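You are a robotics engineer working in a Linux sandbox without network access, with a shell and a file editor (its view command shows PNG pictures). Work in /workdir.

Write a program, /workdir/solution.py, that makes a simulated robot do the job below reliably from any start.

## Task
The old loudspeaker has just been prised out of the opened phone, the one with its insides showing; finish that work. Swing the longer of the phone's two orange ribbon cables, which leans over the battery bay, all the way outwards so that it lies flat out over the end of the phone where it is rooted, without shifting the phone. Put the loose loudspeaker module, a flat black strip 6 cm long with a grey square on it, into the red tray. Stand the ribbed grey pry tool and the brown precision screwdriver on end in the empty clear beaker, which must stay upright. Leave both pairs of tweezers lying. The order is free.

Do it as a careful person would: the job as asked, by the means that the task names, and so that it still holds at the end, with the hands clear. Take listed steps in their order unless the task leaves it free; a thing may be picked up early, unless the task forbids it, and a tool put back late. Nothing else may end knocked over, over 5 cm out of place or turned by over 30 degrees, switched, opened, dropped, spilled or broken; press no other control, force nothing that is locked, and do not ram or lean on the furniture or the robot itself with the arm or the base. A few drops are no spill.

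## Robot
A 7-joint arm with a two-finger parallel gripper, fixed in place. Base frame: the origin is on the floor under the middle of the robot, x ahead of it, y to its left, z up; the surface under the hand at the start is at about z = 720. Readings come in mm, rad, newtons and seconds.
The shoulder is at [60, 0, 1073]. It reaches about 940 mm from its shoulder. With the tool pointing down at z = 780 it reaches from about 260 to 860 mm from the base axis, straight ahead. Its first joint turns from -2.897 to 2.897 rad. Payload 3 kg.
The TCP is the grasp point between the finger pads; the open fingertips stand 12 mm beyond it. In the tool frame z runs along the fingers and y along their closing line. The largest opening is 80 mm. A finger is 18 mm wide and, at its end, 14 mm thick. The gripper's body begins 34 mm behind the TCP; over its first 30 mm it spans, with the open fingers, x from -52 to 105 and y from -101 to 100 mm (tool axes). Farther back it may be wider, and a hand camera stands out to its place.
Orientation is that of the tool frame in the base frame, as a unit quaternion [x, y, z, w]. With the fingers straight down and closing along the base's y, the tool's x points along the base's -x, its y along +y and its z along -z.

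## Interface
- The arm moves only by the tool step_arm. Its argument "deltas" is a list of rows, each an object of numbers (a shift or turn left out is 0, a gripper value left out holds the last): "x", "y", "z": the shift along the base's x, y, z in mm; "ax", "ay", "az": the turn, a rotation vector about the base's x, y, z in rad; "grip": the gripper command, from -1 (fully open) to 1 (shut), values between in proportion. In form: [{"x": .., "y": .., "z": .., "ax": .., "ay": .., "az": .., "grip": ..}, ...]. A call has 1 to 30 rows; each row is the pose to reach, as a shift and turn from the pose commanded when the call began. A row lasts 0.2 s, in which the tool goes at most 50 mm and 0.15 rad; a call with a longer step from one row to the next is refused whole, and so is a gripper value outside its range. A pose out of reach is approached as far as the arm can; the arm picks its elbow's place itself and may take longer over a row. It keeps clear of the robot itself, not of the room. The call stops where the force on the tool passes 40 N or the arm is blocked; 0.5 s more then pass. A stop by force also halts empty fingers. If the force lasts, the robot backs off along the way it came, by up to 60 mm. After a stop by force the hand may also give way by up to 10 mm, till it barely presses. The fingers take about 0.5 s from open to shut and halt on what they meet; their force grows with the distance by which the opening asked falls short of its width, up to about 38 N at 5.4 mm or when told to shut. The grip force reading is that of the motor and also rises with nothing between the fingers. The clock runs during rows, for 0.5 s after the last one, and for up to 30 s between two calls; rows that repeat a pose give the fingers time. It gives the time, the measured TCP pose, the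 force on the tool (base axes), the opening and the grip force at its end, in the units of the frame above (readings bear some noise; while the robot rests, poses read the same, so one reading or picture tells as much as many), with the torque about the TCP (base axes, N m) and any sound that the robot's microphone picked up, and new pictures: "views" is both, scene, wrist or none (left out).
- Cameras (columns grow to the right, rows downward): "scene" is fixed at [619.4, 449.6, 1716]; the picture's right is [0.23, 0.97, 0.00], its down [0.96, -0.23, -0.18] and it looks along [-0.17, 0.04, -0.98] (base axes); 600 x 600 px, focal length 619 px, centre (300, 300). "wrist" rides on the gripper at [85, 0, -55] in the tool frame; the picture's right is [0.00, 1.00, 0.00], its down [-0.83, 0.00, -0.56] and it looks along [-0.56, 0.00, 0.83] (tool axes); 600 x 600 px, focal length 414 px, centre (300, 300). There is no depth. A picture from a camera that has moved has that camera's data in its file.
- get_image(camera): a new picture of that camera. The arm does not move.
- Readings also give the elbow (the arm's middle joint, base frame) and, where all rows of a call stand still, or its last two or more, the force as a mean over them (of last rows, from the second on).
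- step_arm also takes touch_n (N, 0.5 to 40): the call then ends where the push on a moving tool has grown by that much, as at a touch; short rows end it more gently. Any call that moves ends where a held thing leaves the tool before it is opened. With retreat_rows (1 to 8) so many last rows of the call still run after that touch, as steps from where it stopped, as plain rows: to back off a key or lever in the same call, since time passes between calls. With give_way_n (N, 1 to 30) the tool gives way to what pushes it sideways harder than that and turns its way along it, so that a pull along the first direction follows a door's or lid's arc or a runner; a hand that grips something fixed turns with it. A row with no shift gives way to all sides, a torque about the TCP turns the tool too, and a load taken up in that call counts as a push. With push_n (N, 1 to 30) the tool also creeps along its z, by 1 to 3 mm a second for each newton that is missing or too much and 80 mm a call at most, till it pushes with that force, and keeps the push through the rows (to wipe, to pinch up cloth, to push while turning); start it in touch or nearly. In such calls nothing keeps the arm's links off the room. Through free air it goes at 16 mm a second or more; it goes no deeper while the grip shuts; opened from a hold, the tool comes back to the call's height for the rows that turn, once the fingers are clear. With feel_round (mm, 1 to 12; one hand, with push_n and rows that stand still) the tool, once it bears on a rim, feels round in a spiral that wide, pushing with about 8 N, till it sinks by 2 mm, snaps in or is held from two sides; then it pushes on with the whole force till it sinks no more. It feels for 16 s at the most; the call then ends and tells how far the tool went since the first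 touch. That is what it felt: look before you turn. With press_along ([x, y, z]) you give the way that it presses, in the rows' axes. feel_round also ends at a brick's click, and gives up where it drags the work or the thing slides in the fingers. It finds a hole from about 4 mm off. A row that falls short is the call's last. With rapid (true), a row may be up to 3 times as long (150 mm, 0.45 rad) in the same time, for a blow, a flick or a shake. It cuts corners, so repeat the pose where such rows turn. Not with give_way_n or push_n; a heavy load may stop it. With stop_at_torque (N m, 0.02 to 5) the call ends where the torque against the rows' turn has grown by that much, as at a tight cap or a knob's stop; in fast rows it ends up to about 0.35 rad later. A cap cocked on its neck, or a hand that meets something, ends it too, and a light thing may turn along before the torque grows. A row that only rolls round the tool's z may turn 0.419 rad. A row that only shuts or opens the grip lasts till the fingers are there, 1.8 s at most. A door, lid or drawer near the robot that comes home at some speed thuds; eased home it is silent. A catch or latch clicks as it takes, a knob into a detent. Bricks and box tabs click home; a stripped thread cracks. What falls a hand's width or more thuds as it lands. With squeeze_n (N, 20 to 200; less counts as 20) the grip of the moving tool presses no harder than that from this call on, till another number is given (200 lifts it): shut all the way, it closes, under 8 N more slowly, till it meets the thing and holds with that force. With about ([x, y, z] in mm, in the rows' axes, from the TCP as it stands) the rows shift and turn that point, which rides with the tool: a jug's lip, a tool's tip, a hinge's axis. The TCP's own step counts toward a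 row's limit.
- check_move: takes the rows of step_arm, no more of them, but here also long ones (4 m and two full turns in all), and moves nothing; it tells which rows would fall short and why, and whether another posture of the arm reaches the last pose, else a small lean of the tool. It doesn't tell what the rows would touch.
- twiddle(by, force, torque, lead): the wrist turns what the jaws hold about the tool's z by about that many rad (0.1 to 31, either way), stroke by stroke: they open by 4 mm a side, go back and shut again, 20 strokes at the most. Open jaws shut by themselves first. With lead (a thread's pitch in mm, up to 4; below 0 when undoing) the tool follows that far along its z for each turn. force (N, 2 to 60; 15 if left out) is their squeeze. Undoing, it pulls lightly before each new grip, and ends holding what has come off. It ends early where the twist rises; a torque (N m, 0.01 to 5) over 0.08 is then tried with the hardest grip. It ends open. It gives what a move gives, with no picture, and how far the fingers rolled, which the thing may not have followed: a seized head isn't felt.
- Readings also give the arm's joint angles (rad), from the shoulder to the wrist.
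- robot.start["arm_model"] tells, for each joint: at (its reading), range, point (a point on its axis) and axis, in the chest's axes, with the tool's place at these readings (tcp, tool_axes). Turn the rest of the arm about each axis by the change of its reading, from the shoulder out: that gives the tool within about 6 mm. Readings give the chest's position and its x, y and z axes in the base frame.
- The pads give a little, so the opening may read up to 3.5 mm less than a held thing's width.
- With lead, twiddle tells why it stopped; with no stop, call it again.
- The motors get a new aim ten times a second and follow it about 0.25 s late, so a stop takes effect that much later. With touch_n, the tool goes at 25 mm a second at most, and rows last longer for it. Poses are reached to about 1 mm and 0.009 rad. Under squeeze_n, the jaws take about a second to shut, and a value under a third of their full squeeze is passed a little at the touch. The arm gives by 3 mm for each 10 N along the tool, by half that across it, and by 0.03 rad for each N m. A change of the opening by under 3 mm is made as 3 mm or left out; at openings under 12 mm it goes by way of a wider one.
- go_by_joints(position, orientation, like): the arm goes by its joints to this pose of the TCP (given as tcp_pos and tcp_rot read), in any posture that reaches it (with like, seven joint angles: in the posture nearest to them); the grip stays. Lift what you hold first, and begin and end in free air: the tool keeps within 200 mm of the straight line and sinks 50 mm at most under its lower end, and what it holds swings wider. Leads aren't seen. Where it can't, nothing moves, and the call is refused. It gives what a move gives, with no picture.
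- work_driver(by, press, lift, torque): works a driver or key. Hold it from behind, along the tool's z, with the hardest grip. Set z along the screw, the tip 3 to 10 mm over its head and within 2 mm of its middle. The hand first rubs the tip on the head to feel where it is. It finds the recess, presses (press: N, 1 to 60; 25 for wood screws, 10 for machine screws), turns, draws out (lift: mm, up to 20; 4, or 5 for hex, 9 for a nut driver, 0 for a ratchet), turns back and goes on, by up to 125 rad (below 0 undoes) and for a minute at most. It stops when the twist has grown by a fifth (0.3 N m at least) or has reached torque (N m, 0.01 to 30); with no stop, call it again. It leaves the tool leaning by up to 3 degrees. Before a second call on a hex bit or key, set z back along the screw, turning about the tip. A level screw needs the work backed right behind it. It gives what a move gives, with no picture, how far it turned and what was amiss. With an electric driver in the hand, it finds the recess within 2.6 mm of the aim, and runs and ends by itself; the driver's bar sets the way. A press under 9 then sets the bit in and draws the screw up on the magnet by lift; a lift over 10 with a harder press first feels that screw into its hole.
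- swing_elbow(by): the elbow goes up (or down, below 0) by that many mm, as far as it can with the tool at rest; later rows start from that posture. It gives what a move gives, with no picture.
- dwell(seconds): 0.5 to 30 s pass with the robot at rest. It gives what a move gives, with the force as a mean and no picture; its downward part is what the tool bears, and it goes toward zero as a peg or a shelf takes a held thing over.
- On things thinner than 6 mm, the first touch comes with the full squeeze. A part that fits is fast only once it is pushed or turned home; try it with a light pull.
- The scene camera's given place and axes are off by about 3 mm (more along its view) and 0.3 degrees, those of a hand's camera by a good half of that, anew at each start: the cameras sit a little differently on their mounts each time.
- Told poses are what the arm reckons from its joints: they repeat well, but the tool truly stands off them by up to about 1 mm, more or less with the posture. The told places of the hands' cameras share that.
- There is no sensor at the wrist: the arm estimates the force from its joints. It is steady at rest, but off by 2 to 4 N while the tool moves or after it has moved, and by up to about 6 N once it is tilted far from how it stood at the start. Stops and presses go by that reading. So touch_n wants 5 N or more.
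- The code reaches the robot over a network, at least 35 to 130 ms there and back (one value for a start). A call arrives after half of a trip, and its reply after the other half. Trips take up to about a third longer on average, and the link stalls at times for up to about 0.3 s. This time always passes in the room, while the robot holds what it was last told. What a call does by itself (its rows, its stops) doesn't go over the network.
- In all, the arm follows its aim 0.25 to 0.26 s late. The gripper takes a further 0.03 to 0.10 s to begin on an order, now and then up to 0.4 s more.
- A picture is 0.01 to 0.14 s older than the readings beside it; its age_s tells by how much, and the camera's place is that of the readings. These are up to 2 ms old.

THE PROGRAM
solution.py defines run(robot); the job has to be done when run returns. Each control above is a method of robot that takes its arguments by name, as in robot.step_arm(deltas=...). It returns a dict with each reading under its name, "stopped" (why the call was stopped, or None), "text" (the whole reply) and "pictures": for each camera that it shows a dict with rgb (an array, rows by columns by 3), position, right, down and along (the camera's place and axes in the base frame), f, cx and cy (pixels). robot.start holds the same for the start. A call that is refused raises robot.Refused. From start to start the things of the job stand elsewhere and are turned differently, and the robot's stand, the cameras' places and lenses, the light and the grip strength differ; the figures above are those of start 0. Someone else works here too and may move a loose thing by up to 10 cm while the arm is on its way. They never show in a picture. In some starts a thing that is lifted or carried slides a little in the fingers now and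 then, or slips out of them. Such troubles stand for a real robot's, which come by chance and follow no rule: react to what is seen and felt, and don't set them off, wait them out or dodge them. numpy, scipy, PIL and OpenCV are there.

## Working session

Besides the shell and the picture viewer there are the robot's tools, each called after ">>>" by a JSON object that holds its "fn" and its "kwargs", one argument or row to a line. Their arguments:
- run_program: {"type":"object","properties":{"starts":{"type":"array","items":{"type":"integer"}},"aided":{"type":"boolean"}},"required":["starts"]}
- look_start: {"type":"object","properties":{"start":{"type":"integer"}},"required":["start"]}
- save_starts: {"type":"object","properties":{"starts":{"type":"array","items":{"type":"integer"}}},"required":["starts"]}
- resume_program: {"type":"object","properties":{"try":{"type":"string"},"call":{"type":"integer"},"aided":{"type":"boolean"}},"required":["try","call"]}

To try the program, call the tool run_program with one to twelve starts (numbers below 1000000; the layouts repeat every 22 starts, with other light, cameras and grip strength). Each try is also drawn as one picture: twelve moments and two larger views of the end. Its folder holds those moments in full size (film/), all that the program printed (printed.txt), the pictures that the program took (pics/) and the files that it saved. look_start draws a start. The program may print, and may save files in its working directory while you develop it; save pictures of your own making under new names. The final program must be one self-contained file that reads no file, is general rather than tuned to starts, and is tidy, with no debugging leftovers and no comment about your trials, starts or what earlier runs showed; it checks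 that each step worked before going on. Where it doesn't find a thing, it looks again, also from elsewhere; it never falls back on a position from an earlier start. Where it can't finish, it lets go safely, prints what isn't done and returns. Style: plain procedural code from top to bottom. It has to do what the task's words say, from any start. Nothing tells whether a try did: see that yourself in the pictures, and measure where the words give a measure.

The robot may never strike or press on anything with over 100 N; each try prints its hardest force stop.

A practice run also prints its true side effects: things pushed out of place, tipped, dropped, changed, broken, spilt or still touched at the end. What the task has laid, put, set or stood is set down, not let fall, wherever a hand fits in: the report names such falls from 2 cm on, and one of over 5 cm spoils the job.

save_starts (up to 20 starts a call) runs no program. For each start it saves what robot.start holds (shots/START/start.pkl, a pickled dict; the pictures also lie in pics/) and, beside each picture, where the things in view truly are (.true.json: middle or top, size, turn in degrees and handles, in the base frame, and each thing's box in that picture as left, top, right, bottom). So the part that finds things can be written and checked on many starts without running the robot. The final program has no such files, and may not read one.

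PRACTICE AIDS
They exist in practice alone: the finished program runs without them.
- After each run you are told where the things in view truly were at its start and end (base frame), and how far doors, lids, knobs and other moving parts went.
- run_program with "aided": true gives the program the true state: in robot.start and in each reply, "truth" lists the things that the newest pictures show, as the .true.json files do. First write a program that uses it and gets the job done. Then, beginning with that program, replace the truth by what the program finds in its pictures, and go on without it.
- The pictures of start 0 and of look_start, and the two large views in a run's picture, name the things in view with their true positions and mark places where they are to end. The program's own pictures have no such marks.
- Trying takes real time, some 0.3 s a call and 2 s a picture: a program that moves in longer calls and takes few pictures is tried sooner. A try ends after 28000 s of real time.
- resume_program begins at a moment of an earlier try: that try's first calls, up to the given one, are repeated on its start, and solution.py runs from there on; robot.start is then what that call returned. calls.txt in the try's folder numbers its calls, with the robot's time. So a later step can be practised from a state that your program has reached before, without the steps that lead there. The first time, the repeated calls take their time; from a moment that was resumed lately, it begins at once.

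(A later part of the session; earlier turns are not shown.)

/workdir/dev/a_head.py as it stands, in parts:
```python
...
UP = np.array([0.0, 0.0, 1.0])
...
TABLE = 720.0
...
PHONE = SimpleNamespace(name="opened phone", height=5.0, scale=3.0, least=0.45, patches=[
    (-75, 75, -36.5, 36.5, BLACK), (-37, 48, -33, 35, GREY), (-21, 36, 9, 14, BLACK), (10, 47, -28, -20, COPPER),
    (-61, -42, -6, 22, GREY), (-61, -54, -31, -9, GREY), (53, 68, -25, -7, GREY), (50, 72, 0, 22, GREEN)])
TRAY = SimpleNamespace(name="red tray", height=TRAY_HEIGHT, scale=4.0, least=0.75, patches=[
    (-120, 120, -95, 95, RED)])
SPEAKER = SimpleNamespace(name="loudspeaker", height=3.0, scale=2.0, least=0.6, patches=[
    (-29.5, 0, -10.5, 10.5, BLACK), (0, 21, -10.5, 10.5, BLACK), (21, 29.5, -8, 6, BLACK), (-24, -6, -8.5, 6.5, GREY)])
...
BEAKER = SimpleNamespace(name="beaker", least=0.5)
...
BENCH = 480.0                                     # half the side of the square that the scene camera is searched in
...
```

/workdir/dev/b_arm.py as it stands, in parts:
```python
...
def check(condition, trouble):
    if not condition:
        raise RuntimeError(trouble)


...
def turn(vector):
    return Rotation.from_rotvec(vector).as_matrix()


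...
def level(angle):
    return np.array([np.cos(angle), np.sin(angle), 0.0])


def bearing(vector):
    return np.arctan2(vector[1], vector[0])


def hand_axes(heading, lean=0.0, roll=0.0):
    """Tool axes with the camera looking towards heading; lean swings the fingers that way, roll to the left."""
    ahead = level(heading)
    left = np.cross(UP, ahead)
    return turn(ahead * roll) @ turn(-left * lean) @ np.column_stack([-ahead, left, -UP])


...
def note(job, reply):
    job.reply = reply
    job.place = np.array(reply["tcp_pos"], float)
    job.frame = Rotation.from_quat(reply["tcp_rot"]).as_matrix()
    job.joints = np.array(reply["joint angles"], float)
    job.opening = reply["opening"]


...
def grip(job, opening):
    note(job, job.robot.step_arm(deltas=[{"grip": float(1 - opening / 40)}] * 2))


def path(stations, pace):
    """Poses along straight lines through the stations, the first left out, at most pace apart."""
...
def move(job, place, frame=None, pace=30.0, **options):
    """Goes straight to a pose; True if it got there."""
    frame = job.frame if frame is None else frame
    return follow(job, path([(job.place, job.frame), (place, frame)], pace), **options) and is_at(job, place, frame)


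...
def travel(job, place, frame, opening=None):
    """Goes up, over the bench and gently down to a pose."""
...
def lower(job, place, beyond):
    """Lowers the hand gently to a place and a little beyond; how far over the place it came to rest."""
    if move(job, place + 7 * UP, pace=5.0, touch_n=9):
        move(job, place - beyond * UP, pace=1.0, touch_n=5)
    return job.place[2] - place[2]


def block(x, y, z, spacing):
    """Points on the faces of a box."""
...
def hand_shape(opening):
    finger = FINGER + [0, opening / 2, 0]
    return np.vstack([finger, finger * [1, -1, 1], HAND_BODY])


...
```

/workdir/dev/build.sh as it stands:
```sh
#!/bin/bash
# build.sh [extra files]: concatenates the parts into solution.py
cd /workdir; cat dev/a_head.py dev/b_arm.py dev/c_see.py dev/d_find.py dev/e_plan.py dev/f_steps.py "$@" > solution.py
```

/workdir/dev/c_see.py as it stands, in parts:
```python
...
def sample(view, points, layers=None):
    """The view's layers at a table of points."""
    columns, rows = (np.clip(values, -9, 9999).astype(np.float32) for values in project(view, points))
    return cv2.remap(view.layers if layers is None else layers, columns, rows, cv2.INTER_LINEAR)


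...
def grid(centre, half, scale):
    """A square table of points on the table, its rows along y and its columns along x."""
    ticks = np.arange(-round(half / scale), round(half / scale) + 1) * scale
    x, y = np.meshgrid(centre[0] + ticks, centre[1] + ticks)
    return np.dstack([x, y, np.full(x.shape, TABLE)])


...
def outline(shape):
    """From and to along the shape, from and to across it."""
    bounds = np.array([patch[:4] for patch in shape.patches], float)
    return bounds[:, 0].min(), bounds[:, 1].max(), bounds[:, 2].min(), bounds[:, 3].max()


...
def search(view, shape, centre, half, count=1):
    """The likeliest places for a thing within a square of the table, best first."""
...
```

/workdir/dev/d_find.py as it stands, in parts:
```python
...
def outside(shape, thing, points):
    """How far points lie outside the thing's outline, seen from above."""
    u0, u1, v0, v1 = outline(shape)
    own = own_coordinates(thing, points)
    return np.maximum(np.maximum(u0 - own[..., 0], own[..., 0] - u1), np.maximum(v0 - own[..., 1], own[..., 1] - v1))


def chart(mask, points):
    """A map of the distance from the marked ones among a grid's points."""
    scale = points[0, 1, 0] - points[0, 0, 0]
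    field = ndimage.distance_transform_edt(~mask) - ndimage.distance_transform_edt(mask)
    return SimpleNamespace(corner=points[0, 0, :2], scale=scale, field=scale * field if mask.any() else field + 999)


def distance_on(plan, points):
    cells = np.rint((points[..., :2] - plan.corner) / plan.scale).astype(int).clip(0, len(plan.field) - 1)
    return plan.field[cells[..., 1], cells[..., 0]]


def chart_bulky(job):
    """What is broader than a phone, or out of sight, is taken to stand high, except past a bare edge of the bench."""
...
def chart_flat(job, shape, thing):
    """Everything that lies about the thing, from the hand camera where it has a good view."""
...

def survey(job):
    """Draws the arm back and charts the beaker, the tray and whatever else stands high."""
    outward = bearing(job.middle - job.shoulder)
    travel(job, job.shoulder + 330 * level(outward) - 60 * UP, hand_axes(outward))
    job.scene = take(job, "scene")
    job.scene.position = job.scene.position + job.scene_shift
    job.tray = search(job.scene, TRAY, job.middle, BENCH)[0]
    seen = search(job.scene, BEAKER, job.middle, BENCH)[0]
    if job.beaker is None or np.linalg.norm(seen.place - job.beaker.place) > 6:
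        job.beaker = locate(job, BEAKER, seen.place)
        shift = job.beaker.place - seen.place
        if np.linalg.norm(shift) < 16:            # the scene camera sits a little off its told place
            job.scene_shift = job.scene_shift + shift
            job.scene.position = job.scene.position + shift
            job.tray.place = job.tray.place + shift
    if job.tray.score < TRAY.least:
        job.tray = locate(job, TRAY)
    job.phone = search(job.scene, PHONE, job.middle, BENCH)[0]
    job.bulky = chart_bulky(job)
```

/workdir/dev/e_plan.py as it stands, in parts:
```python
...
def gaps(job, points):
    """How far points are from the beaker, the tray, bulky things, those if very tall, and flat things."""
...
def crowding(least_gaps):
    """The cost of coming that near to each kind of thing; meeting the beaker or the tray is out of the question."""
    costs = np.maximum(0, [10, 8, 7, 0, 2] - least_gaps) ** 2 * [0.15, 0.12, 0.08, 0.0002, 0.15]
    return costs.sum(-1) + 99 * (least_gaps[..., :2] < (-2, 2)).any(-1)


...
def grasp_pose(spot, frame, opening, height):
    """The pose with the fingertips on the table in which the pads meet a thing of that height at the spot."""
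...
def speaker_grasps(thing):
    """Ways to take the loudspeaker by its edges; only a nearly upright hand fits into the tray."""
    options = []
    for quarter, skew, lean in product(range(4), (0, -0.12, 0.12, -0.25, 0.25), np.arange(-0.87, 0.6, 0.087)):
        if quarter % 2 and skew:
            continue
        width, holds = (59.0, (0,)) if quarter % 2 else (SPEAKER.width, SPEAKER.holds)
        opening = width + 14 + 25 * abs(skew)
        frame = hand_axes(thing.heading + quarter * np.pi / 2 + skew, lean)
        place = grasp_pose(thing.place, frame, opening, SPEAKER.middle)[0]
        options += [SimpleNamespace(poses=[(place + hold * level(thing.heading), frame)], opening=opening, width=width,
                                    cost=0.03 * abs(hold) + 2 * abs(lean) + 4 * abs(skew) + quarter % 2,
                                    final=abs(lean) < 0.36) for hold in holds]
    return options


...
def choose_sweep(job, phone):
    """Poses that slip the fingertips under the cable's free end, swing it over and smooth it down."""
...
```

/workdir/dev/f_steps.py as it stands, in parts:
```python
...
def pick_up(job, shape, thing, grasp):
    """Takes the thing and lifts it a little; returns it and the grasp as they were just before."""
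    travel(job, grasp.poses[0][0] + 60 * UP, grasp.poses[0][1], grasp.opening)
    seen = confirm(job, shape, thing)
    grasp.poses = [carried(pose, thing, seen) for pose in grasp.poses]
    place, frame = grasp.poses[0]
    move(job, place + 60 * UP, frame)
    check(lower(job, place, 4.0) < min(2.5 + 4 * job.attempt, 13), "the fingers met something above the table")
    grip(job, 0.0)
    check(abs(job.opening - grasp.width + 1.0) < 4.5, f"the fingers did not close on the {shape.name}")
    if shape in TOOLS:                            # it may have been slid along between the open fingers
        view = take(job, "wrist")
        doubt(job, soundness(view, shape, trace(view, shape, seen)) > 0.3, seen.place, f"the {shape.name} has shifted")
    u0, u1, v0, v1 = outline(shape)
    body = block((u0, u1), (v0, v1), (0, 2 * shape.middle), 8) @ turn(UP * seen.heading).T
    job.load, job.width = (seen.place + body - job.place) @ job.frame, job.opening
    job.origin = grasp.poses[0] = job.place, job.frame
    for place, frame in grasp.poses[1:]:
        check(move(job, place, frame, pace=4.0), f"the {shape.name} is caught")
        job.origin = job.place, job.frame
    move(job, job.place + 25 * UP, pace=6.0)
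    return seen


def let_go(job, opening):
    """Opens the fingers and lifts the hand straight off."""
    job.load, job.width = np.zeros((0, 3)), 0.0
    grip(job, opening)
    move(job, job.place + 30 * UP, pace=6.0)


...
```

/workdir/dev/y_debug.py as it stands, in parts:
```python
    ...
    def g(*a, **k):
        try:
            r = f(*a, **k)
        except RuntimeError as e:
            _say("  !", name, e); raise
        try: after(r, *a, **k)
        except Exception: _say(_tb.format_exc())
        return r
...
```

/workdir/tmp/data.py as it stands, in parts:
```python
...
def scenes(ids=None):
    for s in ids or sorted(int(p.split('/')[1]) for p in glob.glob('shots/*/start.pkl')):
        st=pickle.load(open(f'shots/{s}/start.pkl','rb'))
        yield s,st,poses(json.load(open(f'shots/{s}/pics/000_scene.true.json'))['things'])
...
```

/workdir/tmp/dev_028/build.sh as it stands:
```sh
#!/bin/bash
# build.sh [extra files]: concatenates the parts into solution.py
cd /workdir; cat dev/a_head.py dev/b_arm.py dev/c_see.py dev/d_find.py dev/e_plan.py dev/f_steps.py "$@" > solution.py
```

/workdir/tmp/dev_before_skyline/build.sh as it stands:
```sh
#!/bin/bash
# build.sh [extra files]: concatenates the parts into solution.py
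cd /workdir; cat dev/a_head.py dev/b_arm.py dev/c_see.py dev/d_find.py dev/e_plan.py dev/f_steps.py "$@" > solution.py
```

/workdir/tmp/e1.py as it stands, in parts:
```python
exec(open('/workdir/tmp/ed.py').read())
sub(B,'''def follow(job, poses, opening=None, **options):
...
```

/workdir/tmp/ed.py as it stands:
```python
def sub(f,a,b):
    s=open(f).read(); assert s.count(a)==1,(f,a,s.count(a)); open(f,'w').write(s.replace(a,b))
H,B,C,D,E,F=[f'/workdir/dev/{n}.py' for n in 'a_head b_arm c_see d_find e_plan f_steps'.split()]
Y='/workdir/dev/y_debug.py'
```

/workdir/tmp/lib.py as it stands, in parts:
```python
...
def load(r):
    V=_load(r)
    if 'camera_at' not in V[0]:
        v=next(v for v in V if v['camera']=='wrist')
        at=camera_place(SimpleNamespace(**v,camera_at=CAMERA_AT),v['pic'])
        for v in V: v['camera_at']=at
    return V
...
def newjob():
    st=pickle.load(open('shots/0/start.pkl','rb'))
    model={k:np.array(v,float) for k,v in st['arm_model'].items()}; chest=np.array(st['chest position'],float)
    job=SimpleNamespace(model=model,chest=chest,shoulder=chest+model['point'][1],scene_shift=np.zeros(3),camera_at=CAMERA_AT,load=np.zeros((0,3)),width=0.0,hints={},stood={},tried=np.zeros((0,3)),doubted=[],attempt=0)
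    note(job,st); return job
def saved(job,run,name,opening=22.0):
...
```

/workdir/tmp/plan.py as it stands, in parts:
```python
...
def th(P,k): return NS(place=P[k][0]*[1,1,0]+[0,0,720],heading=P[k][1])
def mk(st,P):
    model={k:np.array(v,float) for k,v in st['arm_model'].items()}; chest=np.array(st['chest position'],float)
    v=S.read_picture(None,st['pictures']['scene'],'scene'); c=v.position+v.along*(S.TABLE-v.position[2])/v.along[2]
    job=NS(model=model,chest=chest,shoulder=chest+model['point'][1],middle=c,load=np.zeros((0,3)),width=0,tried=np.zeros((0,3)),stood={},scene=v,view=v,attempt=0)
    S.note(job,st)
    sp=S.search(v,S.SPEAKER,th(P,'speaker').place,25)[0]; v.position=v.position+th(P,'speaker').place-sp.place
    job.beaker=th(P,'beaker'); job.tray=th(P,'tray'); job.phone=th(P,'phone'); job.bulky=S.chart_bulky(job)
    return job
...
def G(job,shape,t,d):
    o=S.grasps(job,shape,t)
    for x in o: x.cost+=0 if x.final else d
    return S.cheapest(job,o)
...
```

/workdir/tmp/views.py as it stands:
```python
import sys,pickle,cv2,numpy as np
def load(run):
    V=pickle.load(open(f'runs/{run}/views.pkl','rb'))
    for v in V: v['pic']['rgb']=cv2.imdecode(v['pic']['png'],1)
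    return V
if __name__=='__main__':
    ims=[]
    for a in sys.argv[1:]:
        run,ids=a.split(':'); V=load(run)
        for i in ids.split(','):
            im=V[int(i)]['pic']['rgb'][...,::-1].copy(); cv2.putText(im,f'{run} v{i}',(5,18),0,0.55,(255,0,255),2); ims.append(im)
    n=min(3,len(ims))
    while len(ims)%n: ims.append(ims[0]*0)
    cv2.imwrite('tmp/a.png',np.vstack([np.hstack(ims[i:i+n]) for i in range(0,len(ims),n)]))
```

View /workdir/tmp/a.png

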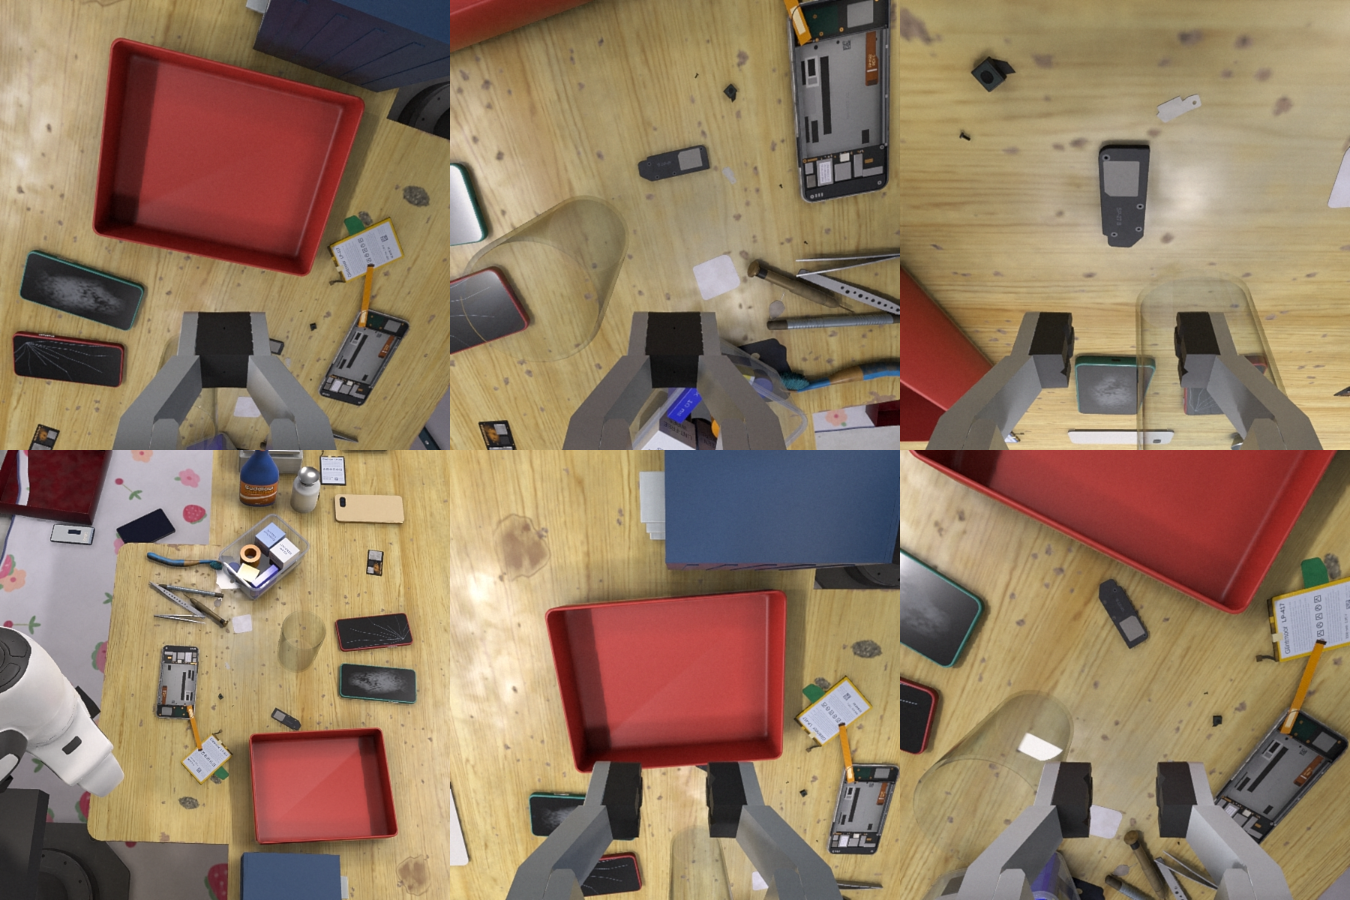

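```bash
cd /workdir && ls runs/038_start112/pics/*.png | sed 's/.*\///' | head -14 | tr '\n' ' '; cat > tmp/dbg112.py <<'EOF'
exec(open('tmp/lib.py').read())
import os
job=newjob(); R='038_start112'
names=[os.path.basename(f)[:-4] for f in sorted(glob.glob(f'runs/{R}/pics/*.png'))][2:]
out=[]
sc=[k for k,n in enumerate(names) if 'scene' in n][:2]
for k in sc:
    job.scene=saved(job,R,names[k])
    job.beaker=search(job.scene,BEAKER,job.middle,BENCH)[0]; job.phone=search(job.scene,PHONE,job.middle,BENCH)[0]
    job.tray=search(job.scene,TRAY,job.middle,BENCH)[0]
    job.bulky=chart_bulky(job)
    w=names[k+(2 if k==sc[0] else 1)]
    job.view=saved(job,R,w,80.0); t=search(job.view,PHONE,job.phone.place,130)[0]
    print(names[k],w,job.beaker,job.phone,t,job.tray)
    job.flat=chart_flat(job,PHONE,t)
    try: choose_sweep(job,t); print('ok')
    except RuntimeError as e: print(e)
    pts=grid(t.place,250,1.0); im=sample(job.scene,pts,cv2.imread(f'runs/{R}/pics/{names[k]}.png'))
    im[np.abs(distance_on(job.bulky,pts))<2.6]=(255,0,255); im[np.abs(distance_on(job.flat,pts))<1.6]=(0,255,0)
    out.append(im[::-1])
cv2.imwrite('tmp/a.png',np.hstack(out))
EOF
python3 tmp/dbg112.py
cat > dev/z_probe.py <<'EOF'

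def T(r,n): return next((t for t in r['truth'] if t['name']==n),None)
def run(robot):
    model = {key: np.array(value, float) for key, value in robot.start["arm_model"].items()}
    chest = np.array(robot.start["chest position"], float)
    job = SimpleNamespace(robot=robot, model=model, chest=chest, shoulder=chest + model["point"][1], load=np.zeros((0, 3)), width=0.0)
    note(job, robot.start)
    np.set_printoptions(precision=1,suppress=True)
    def spk():
        t=T(robot.get_image(camera='wrist'),'old loudspeaker module') or T(robot.get_image(camera='scene'),'old loudspeaker module')
        return SimpleNamespace(place=np.array(t['centre'])*[1,1,0]+TABLE*UP,heading=np.radians(t['yaw']),z=t['centre'][2],tilt=t.get('tilt'))
    s=spk(); home=s
    for quarter,skew,lean in ((0,.5,0),(0,-.75,0),(0,.75,.6),(0,-.75,-.6),(0,.9,.3),(1,.2,0),(1,-.2,.6),(1,.4,0),(1,-.4,-.6),(1,.4,.6),(1,-.4,0),(1,.55,.3),(1,-.55,.3)):
        h=s.heading+quarter*np.pi/2+skew
        if np.cos(h-bearing(s.place)-0.5)<0: h+=np.pi
        op=78.0 if quarter else 35+45*abs(skew)
        fr=hand_axes(h,lean); p=grasp_pose(s.place,fr,op,1.5)[0]
        travel(job,p+50*UP,fr,op)
        over=lower(job,p,4); z=job.place[2]; grip(job,0); o=job.opening
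        move(job,job.place+30*UP,pace=6); u=spk()
        back=turn(UP*((home.heading-u.heading+np.pi/2)%np.pi-np.pi/2))
        move(job,job.place+[30,30,0]); move(job,job.place+(home.place-u.place)-[30,30,0],back@job.frame); o2=job.opening; w=spk()
        print(quarter,skew,lean,'over %.1f open %.1f %.1f'%(over,o,o2),'turned %.2f'%((u.heading-s.heading+np.pi/2)%np.pi-np.pi/2),'shift',(u.place-s.place)[:2],'z',u.z,w.z,'tilt',u.tilt,w.tilt)
        lower(job,np.array([*job.place[:2],z]),2); let_go(job,min(80,o+13)); s=spk()
EOF
dev/build.sh dev/z_probe.py
```

```text
000_scene.png 000_wrist.png 002_scene.png 005_wrist.png 008_wrist.png 015_wrist.png 018_scene.png 021_wrist.png 025_wrist.png 040_wrist.png 043_scene.png 046_wrist.png 049_wrist.png 053_wrist.png 002_scene 008_wrist namespace(place=array([646.09, 480.31, 720.  ]), heading=0.0, score=np.float64(0.6215668408886382)) namespace(place=array([397.55, 382.66, 720.  ]), heading=np.float64(4.681348671068595), score=np.float32(0.67068714)) namespace(place=array([396.11, 384.06, 720.  ]), heading=np.float64(4.683797655288541), score=np.float32(0.75630367)) namespace(place=array([826.18, 192.02, 720.  ]), heading=np.float64(1.4810126712329281), score=np.float32(0.93607473))
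there is no room for the hand
018_scene 021_wrist namespace(place=array([646.12, 480.27, 720.  ]), heading=0.0, score=np.float64(0.625390617912145)) namespace(place=array([397.55, 382.67, 720.  ]), heading=np.float64(4.68141057662158), score=np.float32(0.655079)) namespace(place=array([392.13, 380.83, 720.  ]), heading=np.float64(4.685598181226667), score=np.float32(0.7515029)) namespace(place=array([825.16, 192.03, 720.  ]), heading=np.float64(1.4781096597062395), score=np.float32(0.9345494))
there is no room for the hand
```

>>> {"fn": "run_program", "kwargs": {
  "starts": [20],
  "aided": true
}}

```text
start 20: the program ran to its end; ended at 395 s after 215 calls; force stops 1, the hardest at 40 N; side effects: camera module was pushed out of place; picture: runs/039_start20/film.png
truly, at the start (base frame, mm): wide orange flat cable middle [298.0, 369.0, 734.0], turned to 158.0 degrees (shut 0.0, open 180.0); old loudspeaker module middle [344.0, 486.0, 722.0], turned -45.0 degrees; red job tray middle [701.0, 542.0, 745.0], turned -141.0 degrees; ribbed pry tool middle [117.0, 521.0, 724.0], turned -144.0 degrees; clear water beaker middle [287.0, 806.0, 778.0], turned 28.0 degrees; precision screwdriver middle [173.0, 518.0, 726.0], turned 8.0 degrees; ports drawer middle [659.0, 259.0, 839.0], slid to 0.0 (shut 0.0, open 105.0); old phone battery middle [406.0, 313.0, 722.0], turned -90.0 degrees; old phone battery pull tab middle [445.0, 313.0, 722.0], turned to -9.0 degrees (shut -9.0, open 180.0); wide cable plug middle [262.0, 408.0, 764.0], turned to -11.0 degrees (shut -25.0, open 1.0); old phone battery lead middle [385.0, 365.0, 723.0], turned to -0.1 degrees (shut -10.0, open 170.0); wide cable middle middle [279.0, 390.0, 747.0],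 turned to -7.1 degrees (shut -25.0, open 1.0); brackets drawer middle [659.0, 259.0, 788.0], slid to 0.0 (shut 0.0, open 105.0); short brown flat cable middle [258.0, 337.0, 723.0], turned to -0.0 degrees (shut 0.0, open 100.0); front camera module middle [335.0, 414.0, 722.0], turned -12.0 degrees; cameras drawer middle [720.0, 198.0, 839.0], slid to 0.0 (shut 0.0, open 105.0)
truly, at the end (base frame, mm): old loudspeaker module middle [345.0, 485.0, 724.0], turned 137.0 degrees; red job tray middle [701.0, 542.0, 745.0], turned -141.0 degrees; ribbed pry tool middle [117.0, 521.0, 724.0], turned -144.0 degrees; clear water beaker middle [287.0, 806.0, 778.0], turned 28.0 degrees; precision screwdriver middle [173.0, 518.0, 726.0], turned 8.0 degrees; front camera module middle [358.0, 485.0, 722.0], turned 156.0 degrees; small steel bracket middle [298.0, 468.0, 720.0], turned -45.0 degrees; white pry card middle [252.0, 553.0, 720.0], turned -45.0 degrees; opened phone middle [256.0, 371.0, 724.0], turned -47.0 degrees; sim eject pin middle [184.0, 546.0, 720.0], turned -45.0 degrees; old phone battery middle [406.0, 313.0, 722.0], turned -90.0 degrees; blue flux box middle [224.0, 640.0, 750.0], turned -1.0 degrees; old phone battery pull tab middle [445.0, 313.0, 722.0], turned to -9.0 degrees (shut -9.0, open 180.0); fine tweezers middle [154.0, 472.0, 724.0], turned 46.0 degrees; solder paste box middle [187.0, 631.0, 738.0], turned -70.0 degrees; perforated tweezer leaf middle [130.0, 494.0, 726.0], turned to 1.7 degrees (shut 0.0, open 2.0)
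truly, parts that move: wide orange flat cable turns from 0 (shut) to 180 (open) degrees: 158 at the start, 158 to 180 on the way, 180 at the end; ports drawer slides from 0 (shut) to 105 (open) mm: 0 at the start, 0 to 0 on the way, 0 at the end; old phone battery pull tab turns from -9 (shut) to 180 (open) degrees: -9 at the start, -9 to -9 on the way, -9 at the end; wide cable plug turns from -25 (shut) to 1 (open) degrees: -11 at the start, -25 to -3.3 on the way, -3.3 at the end; old phone battery lead turns from -10 (shut) to 170 (open) degrees: -0.1 at the start, -0.1 to -0.1 on the way, -0.1 at the end; wide cable middle turns from -25 (shut) to 1 (open) degrees: -7.1 at the start, -8.3 to 1 on the way, 1 at the end; brackets drawer slides from 0 (shut) to 105 (open) mm: 0 at the start, 0 to 0 on the way, 0 at the end; short brown flat cable turns from 0 (shut) to 100 (open) degrees: -0 at the start, -0 to -0 on the way, -0 at the end
0 0.5 0 over 3.6 open 0.0 0.0 turned -0.03 shift [ 1. -1.] z 722.0 722.0 tilt 0 0
0 -0.75 0 over 0.1 open 0.0 0.0 turned 1.50 shift [  5. -42.] z 722.0 722.0 tilt 0 0
0 0.75 0.6 over 4.5 open 0.0 0.0 turned 0.00 shift [0. 0.] z 722.0 722.0 tilt 0 0
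0 -0.75 -0.6 over 0.0 open 0.0 0.0 turned 0.58 shift [7. 9.] z 722.0 722.0 tilt 0 0
0 0.9 0.3 over 0.3 open 23.5 23.5 turned 0.05 shift [-14. -17.] z 722.0 722.0 tilt 0 0
1 0.2 0 over 0.0 open 27.1 27.1 turned 0.16 shift [2. 3.] z 752.0 752.0 tilt 3 3
1 -0.2 0.6 over 4.8 open 0.0 0.0 turned 0.00 shift [0. 0.] z 722.0 722.0 tilt 2 2
1 0.4 0 over 0.2 open 19.9 19.9 turned 0.42 shift [ 0. -1.] z 752.0 752.0 tilt 1 1
1 -0.4 -0.6 over -0.2 open 27.1 27.1 turned -0.38 shift [-5.  3.] z 752.0 752.0 tilt 3 3
1 0.4 0.6 over 3.7 open 0.0 0.0 turned 0.00 shift [0. 1.] z 722.0 722.0 tilt 0 0
1 -0.4 0 over 0.5 open 26.9 26.9 turned -0.37 shift [-6.  1.] z 752.0 752.0 tilt 2 2
1 0.55 0.3 over -0.0 open 19.2 19.2 turned 0.54 shift [ 3. 12.] z 754.0 755.0 tilt 20 20
1 -0.55 0.3 over -0.4 open 19.7 19.7 turned -0.54 shift [-3.  0.] z 755.0 754.0 tilt 4 4
```

View /workdir/tmp/a.png

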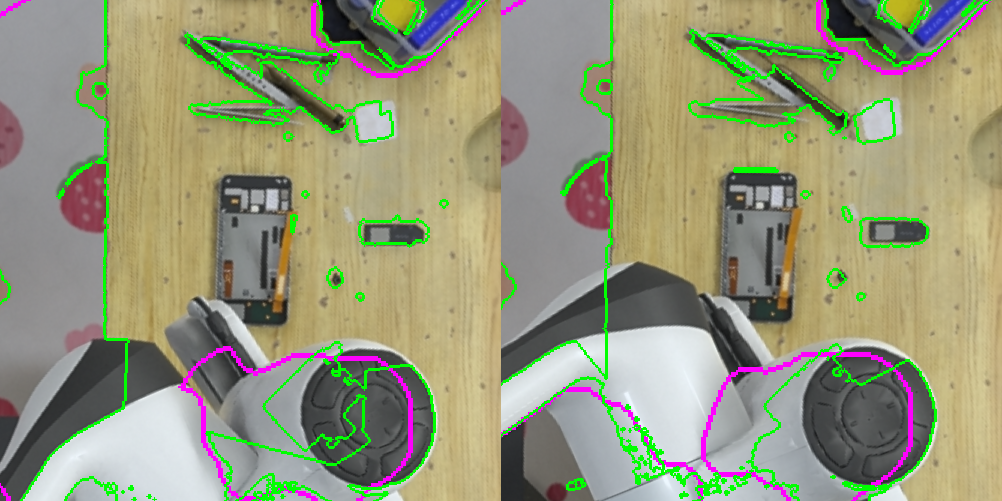

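```bash
cd /workdir && python3 - <<'EOF'
exec(open('/workdir/tmp/ed.py').read())
P='/workdir/dev/z_probe.py'
sub(P,"heading=np.radians(t['yaw']),","heading=np.radians(t['yaw']+90),")
sub(P,"s=spk(); home=s\n","s=spk(); home=SimpleNamespace(place=np.array([470.,520,720]),heading=s.heading)\n")
sub(P,"((0,.5,0),(0,-.75,0),(0,.75,.6),(0,-.75,-.6),(0,.9,.3),(1,.2,0),(1,-.2,.6),(1,.4,0),(1,-.4,-.6),(1,.4,.6),(1,-.4,0),(1,.55,.3),(1,-.55,.3))",
"((0,0,0),(0,.5,.6),(0,.75,0),(0,-.75,0),(0,.75,.5),(0,-.75,-.6),(0,.9,.3),(0,-.9,-.3),(1,.2,0),(1,-.2,.5),(1,.4,0),(1,-.4,-.6),(1,.4,.5),(1,-.4,0),(1,.55,.3),(1,-.55,-.3))")
EOF
dev/build.sh dev/z_probe.py
cat > tmp/surv.py <<'EOF'
import cv2,glob,json,numpy as np,os
ims=[]
for r in sorted(glob.glob('runs/029_start*')+glob.glob('runs/038_start*')):
    f=sorted(glob.glob(r+'/pics/*scene.png'))[1]; j=json.load(open(f[:-4]+'.json'))
    im=cv2.resize(cv2.imread(f),(230,230),interpolation=cv2.INTER_AREA); cv2.putText(im,r[-3:]+' %d %d %d'%tuple(j['position']),(2,14),0,.45,(255,0,0),2); ims.append(im)
cv2.imwrite('tmp/a.png',np.vstack([np.hstack(ims[k:k+6]) for k in range(0,24,6)]))
EOF
python3 tmp/surv.py
```

```text
(no output)
```

>>> {"fn": "run_program", "kwargs": {
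  "starts": [20],
  "aided": true
}}

```text
start 20: the program ran to its end; ended at 466 s after 265 calls; force stops 3, the hardest at 40 N; side effects: none; picture: runs/040_start20/film.png
truly, at the start (base frame, mm): wide orange flat cable middle [298.0, 369.0, 734.0], turned to 158.0 degrees (shut 0.0, open 180.0); old loudspeaker module middle [344.0, 486.0, 722.0], turned -45.0 degrees; red job tray middle [701.0, 542.0, 745.0], turned -141.0 degrees; ribbed pry tool middle [117.0, 521.0, 724.0], turned -144.0 degrees; clear water beaker middle [287.0, 806.0, 778.0], turned 28.0 degrees; precision screwdriver middle [173.0, 518.0, 726.0], turned 8.0 degrees; ports drawer middle [659.0, 259.0, 839.0], slid to 0.0 (shut 0.0, open 105.0); old phone battery middle [406.0, 313.0, 722.0], turned -90.0 degrees; old phone battery pull tab middle [445.0, 313.0, 722.0], turned to -9.0 degrees (shut -9.0, open 180.0); wide cable plug middle [262.0, 408.0, 764.0], turned to -11.0 degrees (shut -25.0, open 1.0); old phone battery lead middle [385.0, 365.0, 723.0], turned to -0.1 degrees (shut -10.0, open 170.0); wide cable middle middle [279.0, 390.0, 747.0], turned to -7.1 degrees (shut -25.0, open 1.0); brackets drawer middle [659.0, 259.0, 788.0], slid to 0.0 (shut 0.0, open 105.0); short brown flat cable middle [258.0, 337.0, 723.0], turned to -0.0 degrees (shut 0.0, open 100.0); front camera module middle [335.0, 414.0, 722.0], turned -12.0 degrees; cameras drawer middle [720.0, 198.0, 839.0], slid to 0.0 (shut 0.0, open 105.0)
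truly, at the end (base frame, mm): old loudspeaker module middle [462.0, 515.0, 722.0], turned -36.0 degrees; red job tray middle [704.0, 542.0, 745.0], turned -142.0 degrees; ribbed pry tool middle [117.0, 521.0, 724.0], turned -144.0 degrees; clear water beaker middle [287.0, 806.0, 778.0], turned 28.0 degrees; precision screwdriver middle [173.0, 518.0, 726.0], turned 8.0 degrees; teal phone middle [527.0, 654.0, 724.0], turned -49.0 degrees; red phone middle [449.0, 732.0, 724.0], turned -37.0 degrees; old phone battery pull tab middle [445.0, 313.0, 722.0], turned to -9.0 degrees (shut -9.0, open 180.0); old phone battery middle [406.0, 313.0, 722.0], turned -90.0 degrees; white pry card middle [252.0, 553.0, 720.0], turned -45.0 degrees; opened phone middle [257.0, 374.0, 724.0], turned -47.0 degrees; blue flux box middle [224.0, 640.0, 750.0], turned -1.0 degrees; sim eject pin middle [184.0, 546.0, 720.0], turned -45.0 degrees; solder paste box middle [187.0, 631.0, 738.0], turned -70.0 degrees; brackets drawer middle [659.0, 259.0, 788.0], slid to 0.0 (shut 0.0, open 105.0); scrap drawer middle [659.0, 259.0, 737.0], slid to 0.0 (shut 0.0, open 105.0)
truly, parts that move: wide orange flat cable turns from 0 (shut) to 180 (open) degrees: 158 at the start, 158 to 158 on the way, 158 at the end; ports drawer slides from 0 (shut) to 105 (open) mm: 0 at the start, 0 to 0 on the way, 0 at the end; old phone battery pull tab turns from -9 (shut) to 180 (open) degrees: -9 at the start, -9 to -9 on the way, -9 at the end; wide cable plug turns from -25 (shut) to 1 (open) degrees: -11 at the start, -11 to -11 on the way, -11 at the end; old phone battery lead turns from -10 (shut) to 170 (open) degrees: -0.1 at the start, -0.1 to -0.1 on the way, -0.1 at the end; wide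 cable middle turns from -25 (shut) to 1 (open) degrees: -7.1 at the start, -7.1 to -7.1 on the way, -7.1 at the end; brackets drawer slides from 0 (shut) to 105 (open) mm: 0 at the start, 0 to 0 on the way, 0 at the end; short brown flat cable turns from 0 (shut) to 100 (open) degrees: -0 at the start, -0 to -0 on the way, -0 at the end
0 0 0 over 0.4 open 19.7 19.7 turned 0.00 shift [-1.  0.] z 752.0 752.0 tilt 0 0
0 0.5 0.6 over 0.1 open 19.9 19.9 turned 0.54 shift [2. 6.] z 754.0 754.0 tilt 2 2
0 0.75 0 over -0.3 open 20.2 20.2 turned 0.72 shift [ -1. -16.] z 751.0 752.0 tilt 0 0
0 -0.75 0 over 0.0 open 20.2 20.2 turned -0.72 shift [-14.  -1.] z 753.0 752.0 tilt 1 1
0 0.75 0.5 over 0.6 open 17.8 18.0 turned 0.44 shift [13.  0.] z 722.0 722.0 tilt 0 0
0 -0.75 -0.6 over -0.2 open 0.0 0.0 turned -0.28 shift [0. 0.] z 722.0 722.0 tilt 0 0
0 0.9 0.3 over 0.2 open 19.7 19.7 turned 0.89 shift [ 1. -3.] z 751.0 752.0 tilt 1 0
0 -0.9 -0.3 over -0.1 open 0.0 0.0 turned -0.37 shift [4. 5.] z 722.0 722.0 tilt 0 0
1 0.2 0 over -0.1 open 58.6 58.6 turned 0.00 shift [1. 0.] z 753.0 753.0 tilt 1 1
1 -0.2 0.5 over 0.3 open 59.8 59.8 turned 0.00 shift [1. 0.] z 752.0 752.0 tilt 0 0
1 0.4 0 over 0.2 open 57.1 57.1 turned -0.02 shift [0. 1.] z 753.0 753.0 tilt 1 1
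1 -0.4 -0.6 over -0.2 open 0.0 0.0 turned 0.49 shift [ 2. 14.] z 722.0 722.0 tilt 0 0
1 0.4 0.5 over -0.7 open 19.7 19.7 turned -1.17 shift [3. 1.] z 751.0 752.0 tilt 1 1
1 -0.4 0 over 0.5 open 60.0 60.0 turned 0.00 shift [ 2. -1.] z 753.0 753.0 tilt 1 1
1 0.55 0.3 over -0.1 open 50.4 50.4 turned -0.03 shift [0. 3.] z 754.0 754.0 tilt 2 1
1 -0.55 -0.3 over -0.3 open 0.0 0.0 turned 0.14 shift [-7. -6.] z 722.0 722.0 tilt 0 0
```

View /workdir/tmp/a.png

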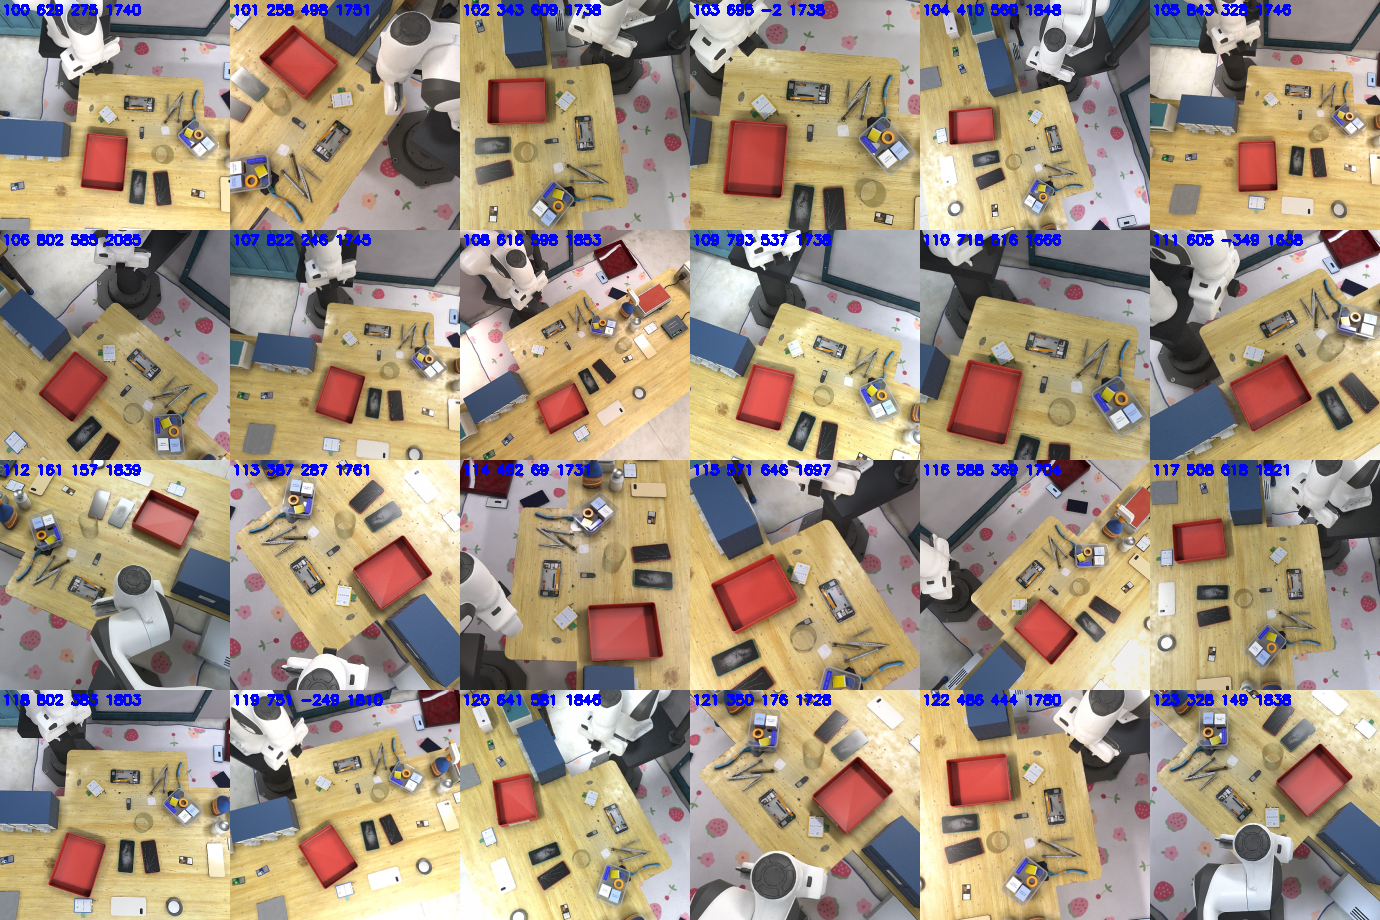

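```bash
cd /workdir && cat > tmp/e2.py <<'EOF'
exec(open('/workdir/tmp/ed.py').read())
sub(E,'''    """Ways to take the loudspeaker by its edges; only a nearly upright hand fits into the tray."""
    options = []
    for quarter, skew, lean in product(range(4), (0, -0.12, 0.12, -0.25, 0.25), np.arange(-0.87, 0.6, 0.087)):
        if quarter % 2 and skew:
            continue
        width, holds = (59.0, (0,)) if quarter % 2 else (SPEAKER.width, SPEAKER.holds)
        opening = width + 14 + 25 * abs(skew)
        frame = hand_axes(thing.heading + quarter * np.pi / 2 + skew, lean)
        place = grasp_pose(thing.place, frame, opening, SPEAKER.middle)[0]
        options += [SimpleNamespace(poses=[(place + hold * level(thing.heading), frame)], opening=opening, width=width,
                                    cost=0.03 * abs(hold) + 2 * abs(lean) + 4 * abs(skew) + quarter % 2,
                                    final=abs(lean) < 0.36) for hold in holds]
    return options
''','''    """Ways to take the loudspeaker by its sides or ends; only a nearly upright hand fits into the tray.

    Fingers that close on it askew turn it as they close, which works best when they stand upright.
    """
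    options = []
    for quarter, skew, lean in product(range(4), np.arange(-6, 7) * 0.125, np.arange(-0.87, 0.6, 0.087)):
        if quarter % 2 and abs(skew) > 0.4:
            continue
        width = 59.0 if quarter % 2 else SPEAKER.width
        opening = min(width + 14 + 30 * abs(skew), 79.0)
        frame = hand_axes(thing.heading + quarter * np.pi / 2 + skew, lean)
        place = grasp_pose(thing.place, frame, opening, SPEAKER.middle)[0]
        cost = 2 * abs(lean) + abs(skew) * (4 + 20 * abs(lean)) + quarter % 2
        options += [SimpleNamespace(poses=[(place + hold * level(thing.heading), frame)], opening=opening, width=width,
                                    cost=cost + 0.03 * abs(hold), final=abs(lean) < 0.36)
                    for hold in ((0,) if quarter % 2 or abs(skew) > 0.3 else SPEAKER.holds)]
    return options
''')
sub(F,'''    check(abs(job.opening - grasp.width + 1.0) < 4.5, f"the fingers did not close on the {shape.name}")
''','''    check(abs(job.opening - grasp.width + 1.0) < 4.5 and not job.reply["stopped"],
          f"the fingers did not close on the {shape.name}")
''')
sub(D,'''def survey(job):
    """Draws the arm back and charts the beaker, the tray and whatever else stands high."""
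    outward = bearing(job.middle - job.shoulder)
    travel(job, job.shoulder + 330 * level(outward) - 60 * UP, hand_axes(outward))
''','''def draw_back(job):
    """Folds the arm, and swings it as far aside as it takes to give the scene camera a free view."""
    options = []
    for swing in (0, -0.3, 0.3, -0.6, 0.6, -0.9, -1.2):
        heading = bearing(job.middle - job.shoulder) + swing
        place = job.shoulder + 330 * level(heading) - 60 * UP
        rays = place + np.outer((0, 300), UP) - job.eye
        hidden = job.eye + rays * (TABLE - job.eye[2]) / rays[:, 2:]
        room = np.linalg.norm(hidden - job.middle, axis=1).min()
        options.append((max(0, 420 - room) + 150 * abs(swing), place, hand_axes(heading)))
    travel(job, *min(options, key=lambda option: option[0])[1:])


def survey(job):
    """Charts the beaker, the tray and whatever else stands high."""
    draw_back(job)
''')
sub(F,'''    job = SimpleNamespace(robot=robot, model=model, chest=chest, shoulder=chest + model["point"][1],
''','''    job = SimpleNamespace(robot=robot, model=model, chest=chest, shoulder=chest + model["point"][1], eye=eye,
''')
EOF
python3 tmp/e2.py; cat > tmp/sw.py <<'EOF'
exec(open('tmp/lib.py').read())
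job=newjob(); res=[]
def travel(job,p,f): res.append(p)
for r in sorted(glob.glob('runs/029_start*')+glob.glob('runs/038_start*')):
    j=json.load(open(r+'/pics/000_scene.json')); eye,s=np.array(j['position']),np.array(j['along']); job.eye=eye; job.middle=eye+s*(TABLE-eye[2])/s[2]
    draw_back(job); p=res[-1]; p0=job.shoulder+330*level(bearing(job.middle-job.shoulder))-60*UP
    def room(p):
        rays=p+np.outer((0,300),UP)-eye; return np.linalg.norm(eye+rays*(TABLE-eye[2])/rays[:,2:]-job.middle,axis=1).min()
    print(r[-3:],job.middle[:2].round(),'%.1f %.0f>%.0f'%(bearing(p-job.shoulder)-bearing(job.middle-job.shoulder),room(p0),room(p)),end=' | ')
EOF
python3 tmp/sw.py
```

```text
100 [458. 267.] 0.6 270>458 | 101 [423. 269.] -0.6 205>450 | 102 [324. 449.] -0.3 329>385 | 103 [608.  72.] 0.3 346>403 | 104 [361. 374.] -0.6 266>442 | 105 [548. 308.] 0.0 454>454 | 106 [515. 330.] 0.0 400>400 | 107 [549. 216.] 0.0 393>393 | 108 [339. 536.] 0.0 440>440 | 109 [476. 419.] 0.0 493>493 | 110 [398. 445.] 0.0 454>454 | 111 [518. -36.] 0.3 281>390 | 112 [503. 300.] -0.9 86>493 | 113 [506. 443.] 0.3 339>388 | 114 [482. 454.] 0.3 315>402 | 115 [406. 343.] -0.3 369>428 | 116 [467. 502.] 0.0 445>445 | 117 [488. 376.] 0.0 395>395 | 118 [548. 381.] 0.0 475>475 | 119 [643. -59.] 0.0 402>402 | 120 [500. 278.] -0.3 362>424 | 121 [526. 374.] -0.6 271>428 | 122 [474. 366.] -0.3 331>384 | 123 [474. 284.] -0.9 148>476 | 
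```

```bash
cd /workdir && python3 - <<'EOF'
exec(open('/workdir/tmp/ed.py').read())
sub(D,"max(0, 420 - room)","max(0, 370 - room)")
EOF
dev/build.sh; cat > tmp/drops.py <<'EOF'
import sys,pickle; sys.path.insert(0,'tmp'); sys.path.insert(0,'.')
from plan import *
rng=np.random.default_rng(int(sys.argv[2])); res=[]
for s,st,P in scenes(eval(sys.argv[1])):
    job=mk(st,P); gone=[]
    for k,shape in (('speaker',S.SPEAKER),('driver',S.DRIVER),('pry',S.PRY)):
        t0=th(P,k); gone.append((shape,t0)); base=S.chart_flat(job,shape,t0); pts=S.grid(t0.place,390,1.5); m=base.field<0
        for sh,tt in gone: m&=S.outside(sh,tt,pts)>(4 if sh is S.SPEAKER else 1.5)
        job.flat=S.chart(m,pts); n=0
        u0,u1,v0,v1=S.outline(shape); fp=S.block((u0,u1),(v0,v1),(0,0),4)
        for _ in range(3000):
            mode='moved' if n%2 else 'drop'
            if mode=='moved': t=NS(place=t0.place+rng.uniform(50,100)*S.level(rng.uniform(0,7)),heading=t0.heading)
            elif k=='speaker': t=NS(place=t0.place+rng.uniform(0,1)*(job.tray.place-t0.place)+np.append(rng.normal(0,25,2),0),heading=rng.uniform(0,7))
            else: t=NS(place=job.beaker.place+rng.uniform(0,1)*(job.phone.place+[0,0,0]-job.beaker.place)*0.8+np.append(rng.normal(0,55,2),0),heading=rng.uniform(0,7))
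            f=t.place+fp@S.turn(S.UP*t.heading).T; g=S.gaps(job,f+S.UP)
            if g[:,0].min()<0 or np.linalg.norm(f-job.beaker.place,axis=1).min()<37 or S.outside(S.TRAY,job.tray,f).min()<-2 or g[:,2].min()<-20 or S.distance_on(job.flat,f).min()<(2 if mode=='moved' else -3): continue
            job.attempt=5; job.tried=np.zeros((0,3))
            try:
                o=G(job,shape,t,3); least=np.min([S.gaps(job,p+S.hand_shape(o.opening)@fr.T).min(0) for p,fr in o.poses],0); c=o.cost+S.crowding(least)
            except RuntimeError: c=99; least=np.zeros(5)
            res.append((s,k,mode,c,t,least,S.outside(S.TRAY,job.tray,t.place),np.linalg.norm(t.place-job.beaker.place))); n+=1
            if n>=8: break
    pickle.dump(res,open(f'tmp/drops{sys.argv[2]}.pkl','wb'))
EOF
(python3 tmp/drops.py "range(0,11)" 1 > tmp/p1.txt 2>&1 &) ; timeout 570 python3 tmp/drops.py "range(11,22)" 2 > tmp/p2.txt 2>&1; cat tmp/p1.txt tmp/p2.txt
cat > tmp/dropsum.py <<'EOF'
import pickle,numpy as np
np.set_printoptions(precision=0,suppress=True)
R=sum((pickle.load(open(f'tmp/drops{k}.pkl','rb')) for k in (1,2)),[])
for k in ('speaker','driver','pry'):
  for m in ('moved','drop'):
    c=np.array([r[3] for r in R if r[1]==k and r[2]==m]); print(k,m,len(c),'>10: %d >15: %d >27: %d none: %d'%((c>10).sum(),(c>15).sum(),(c>27).sum(),(c>90).sum()))
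    print('   ',' '.join('[s%d c%.0f t%.0f b%.0f]'%(r[0],r[3],r[6],r[7]) for r in R if r[1]==k and r[2]==m and r[3]>18))
EOF
python3 tmp/dropsum.py
```

```text
speaker moved 88 >10: 19 >15: 13 >27: 1 none: 0
    [s1 c30 t79 b70] [s1 c23 t62 b89] [s1 c25 t59 b92] [s3 c23 t96 b59] [s3 c19 t87 b68] [s6 c21 t100 b59] [s12 c24 t87 b67] [s14 c20 t59 b59] [s18 c19 t80 b93] [s19 c19 t49 b56]
speaker drop 88 >10: 10 >15: 7 >27: 3 none: 1
    [s1 c19 t35 b114] [s5 c28 t26 b100] [s12 c99 t20 b133] [s13 c31 t23 b72] [s14 c26 t36 b90]
driver moved 88 >10: 1 >15: 1 >27: 0 none: 0
    
driver drop 88 >10: 9 >15: 8 >27: 3 none: 3
    [s0 c99 t260 b119] [s3 c22 t101 b105] [s9 c24 t328 b61] [s13 c24 t162 b87] [s13 c21 t28 b55] [s14 c24 t64 b78] [s18 c99 t136 b72] [s21 c99 t231 b108]
pry moved 88 >10: 18 >15: 7 >27: 7 none: 6
    [s0 c99 t355 b326] [s3 c99 t326 b318] [s17 c99 t442 b332] [s18 c28 t331 b267] [s21 c99 t365 b327] [s21 c99 t369 b344] [s21 c99 t366 b347]
pry drop 88 >10: 14 >15: 11 >27: 3 none: 3
    [s0 c26 t153 b68] [s1 c99 t121 b91] [s3 c26 t212 b69] [s6 c24 t120 b99] [s11 c24 t143 b64] [s14 c25 t132 b70] [s17 c99 t294 b87] [s19 c26 t113 b60] [s20 c99 t268 b117]
```

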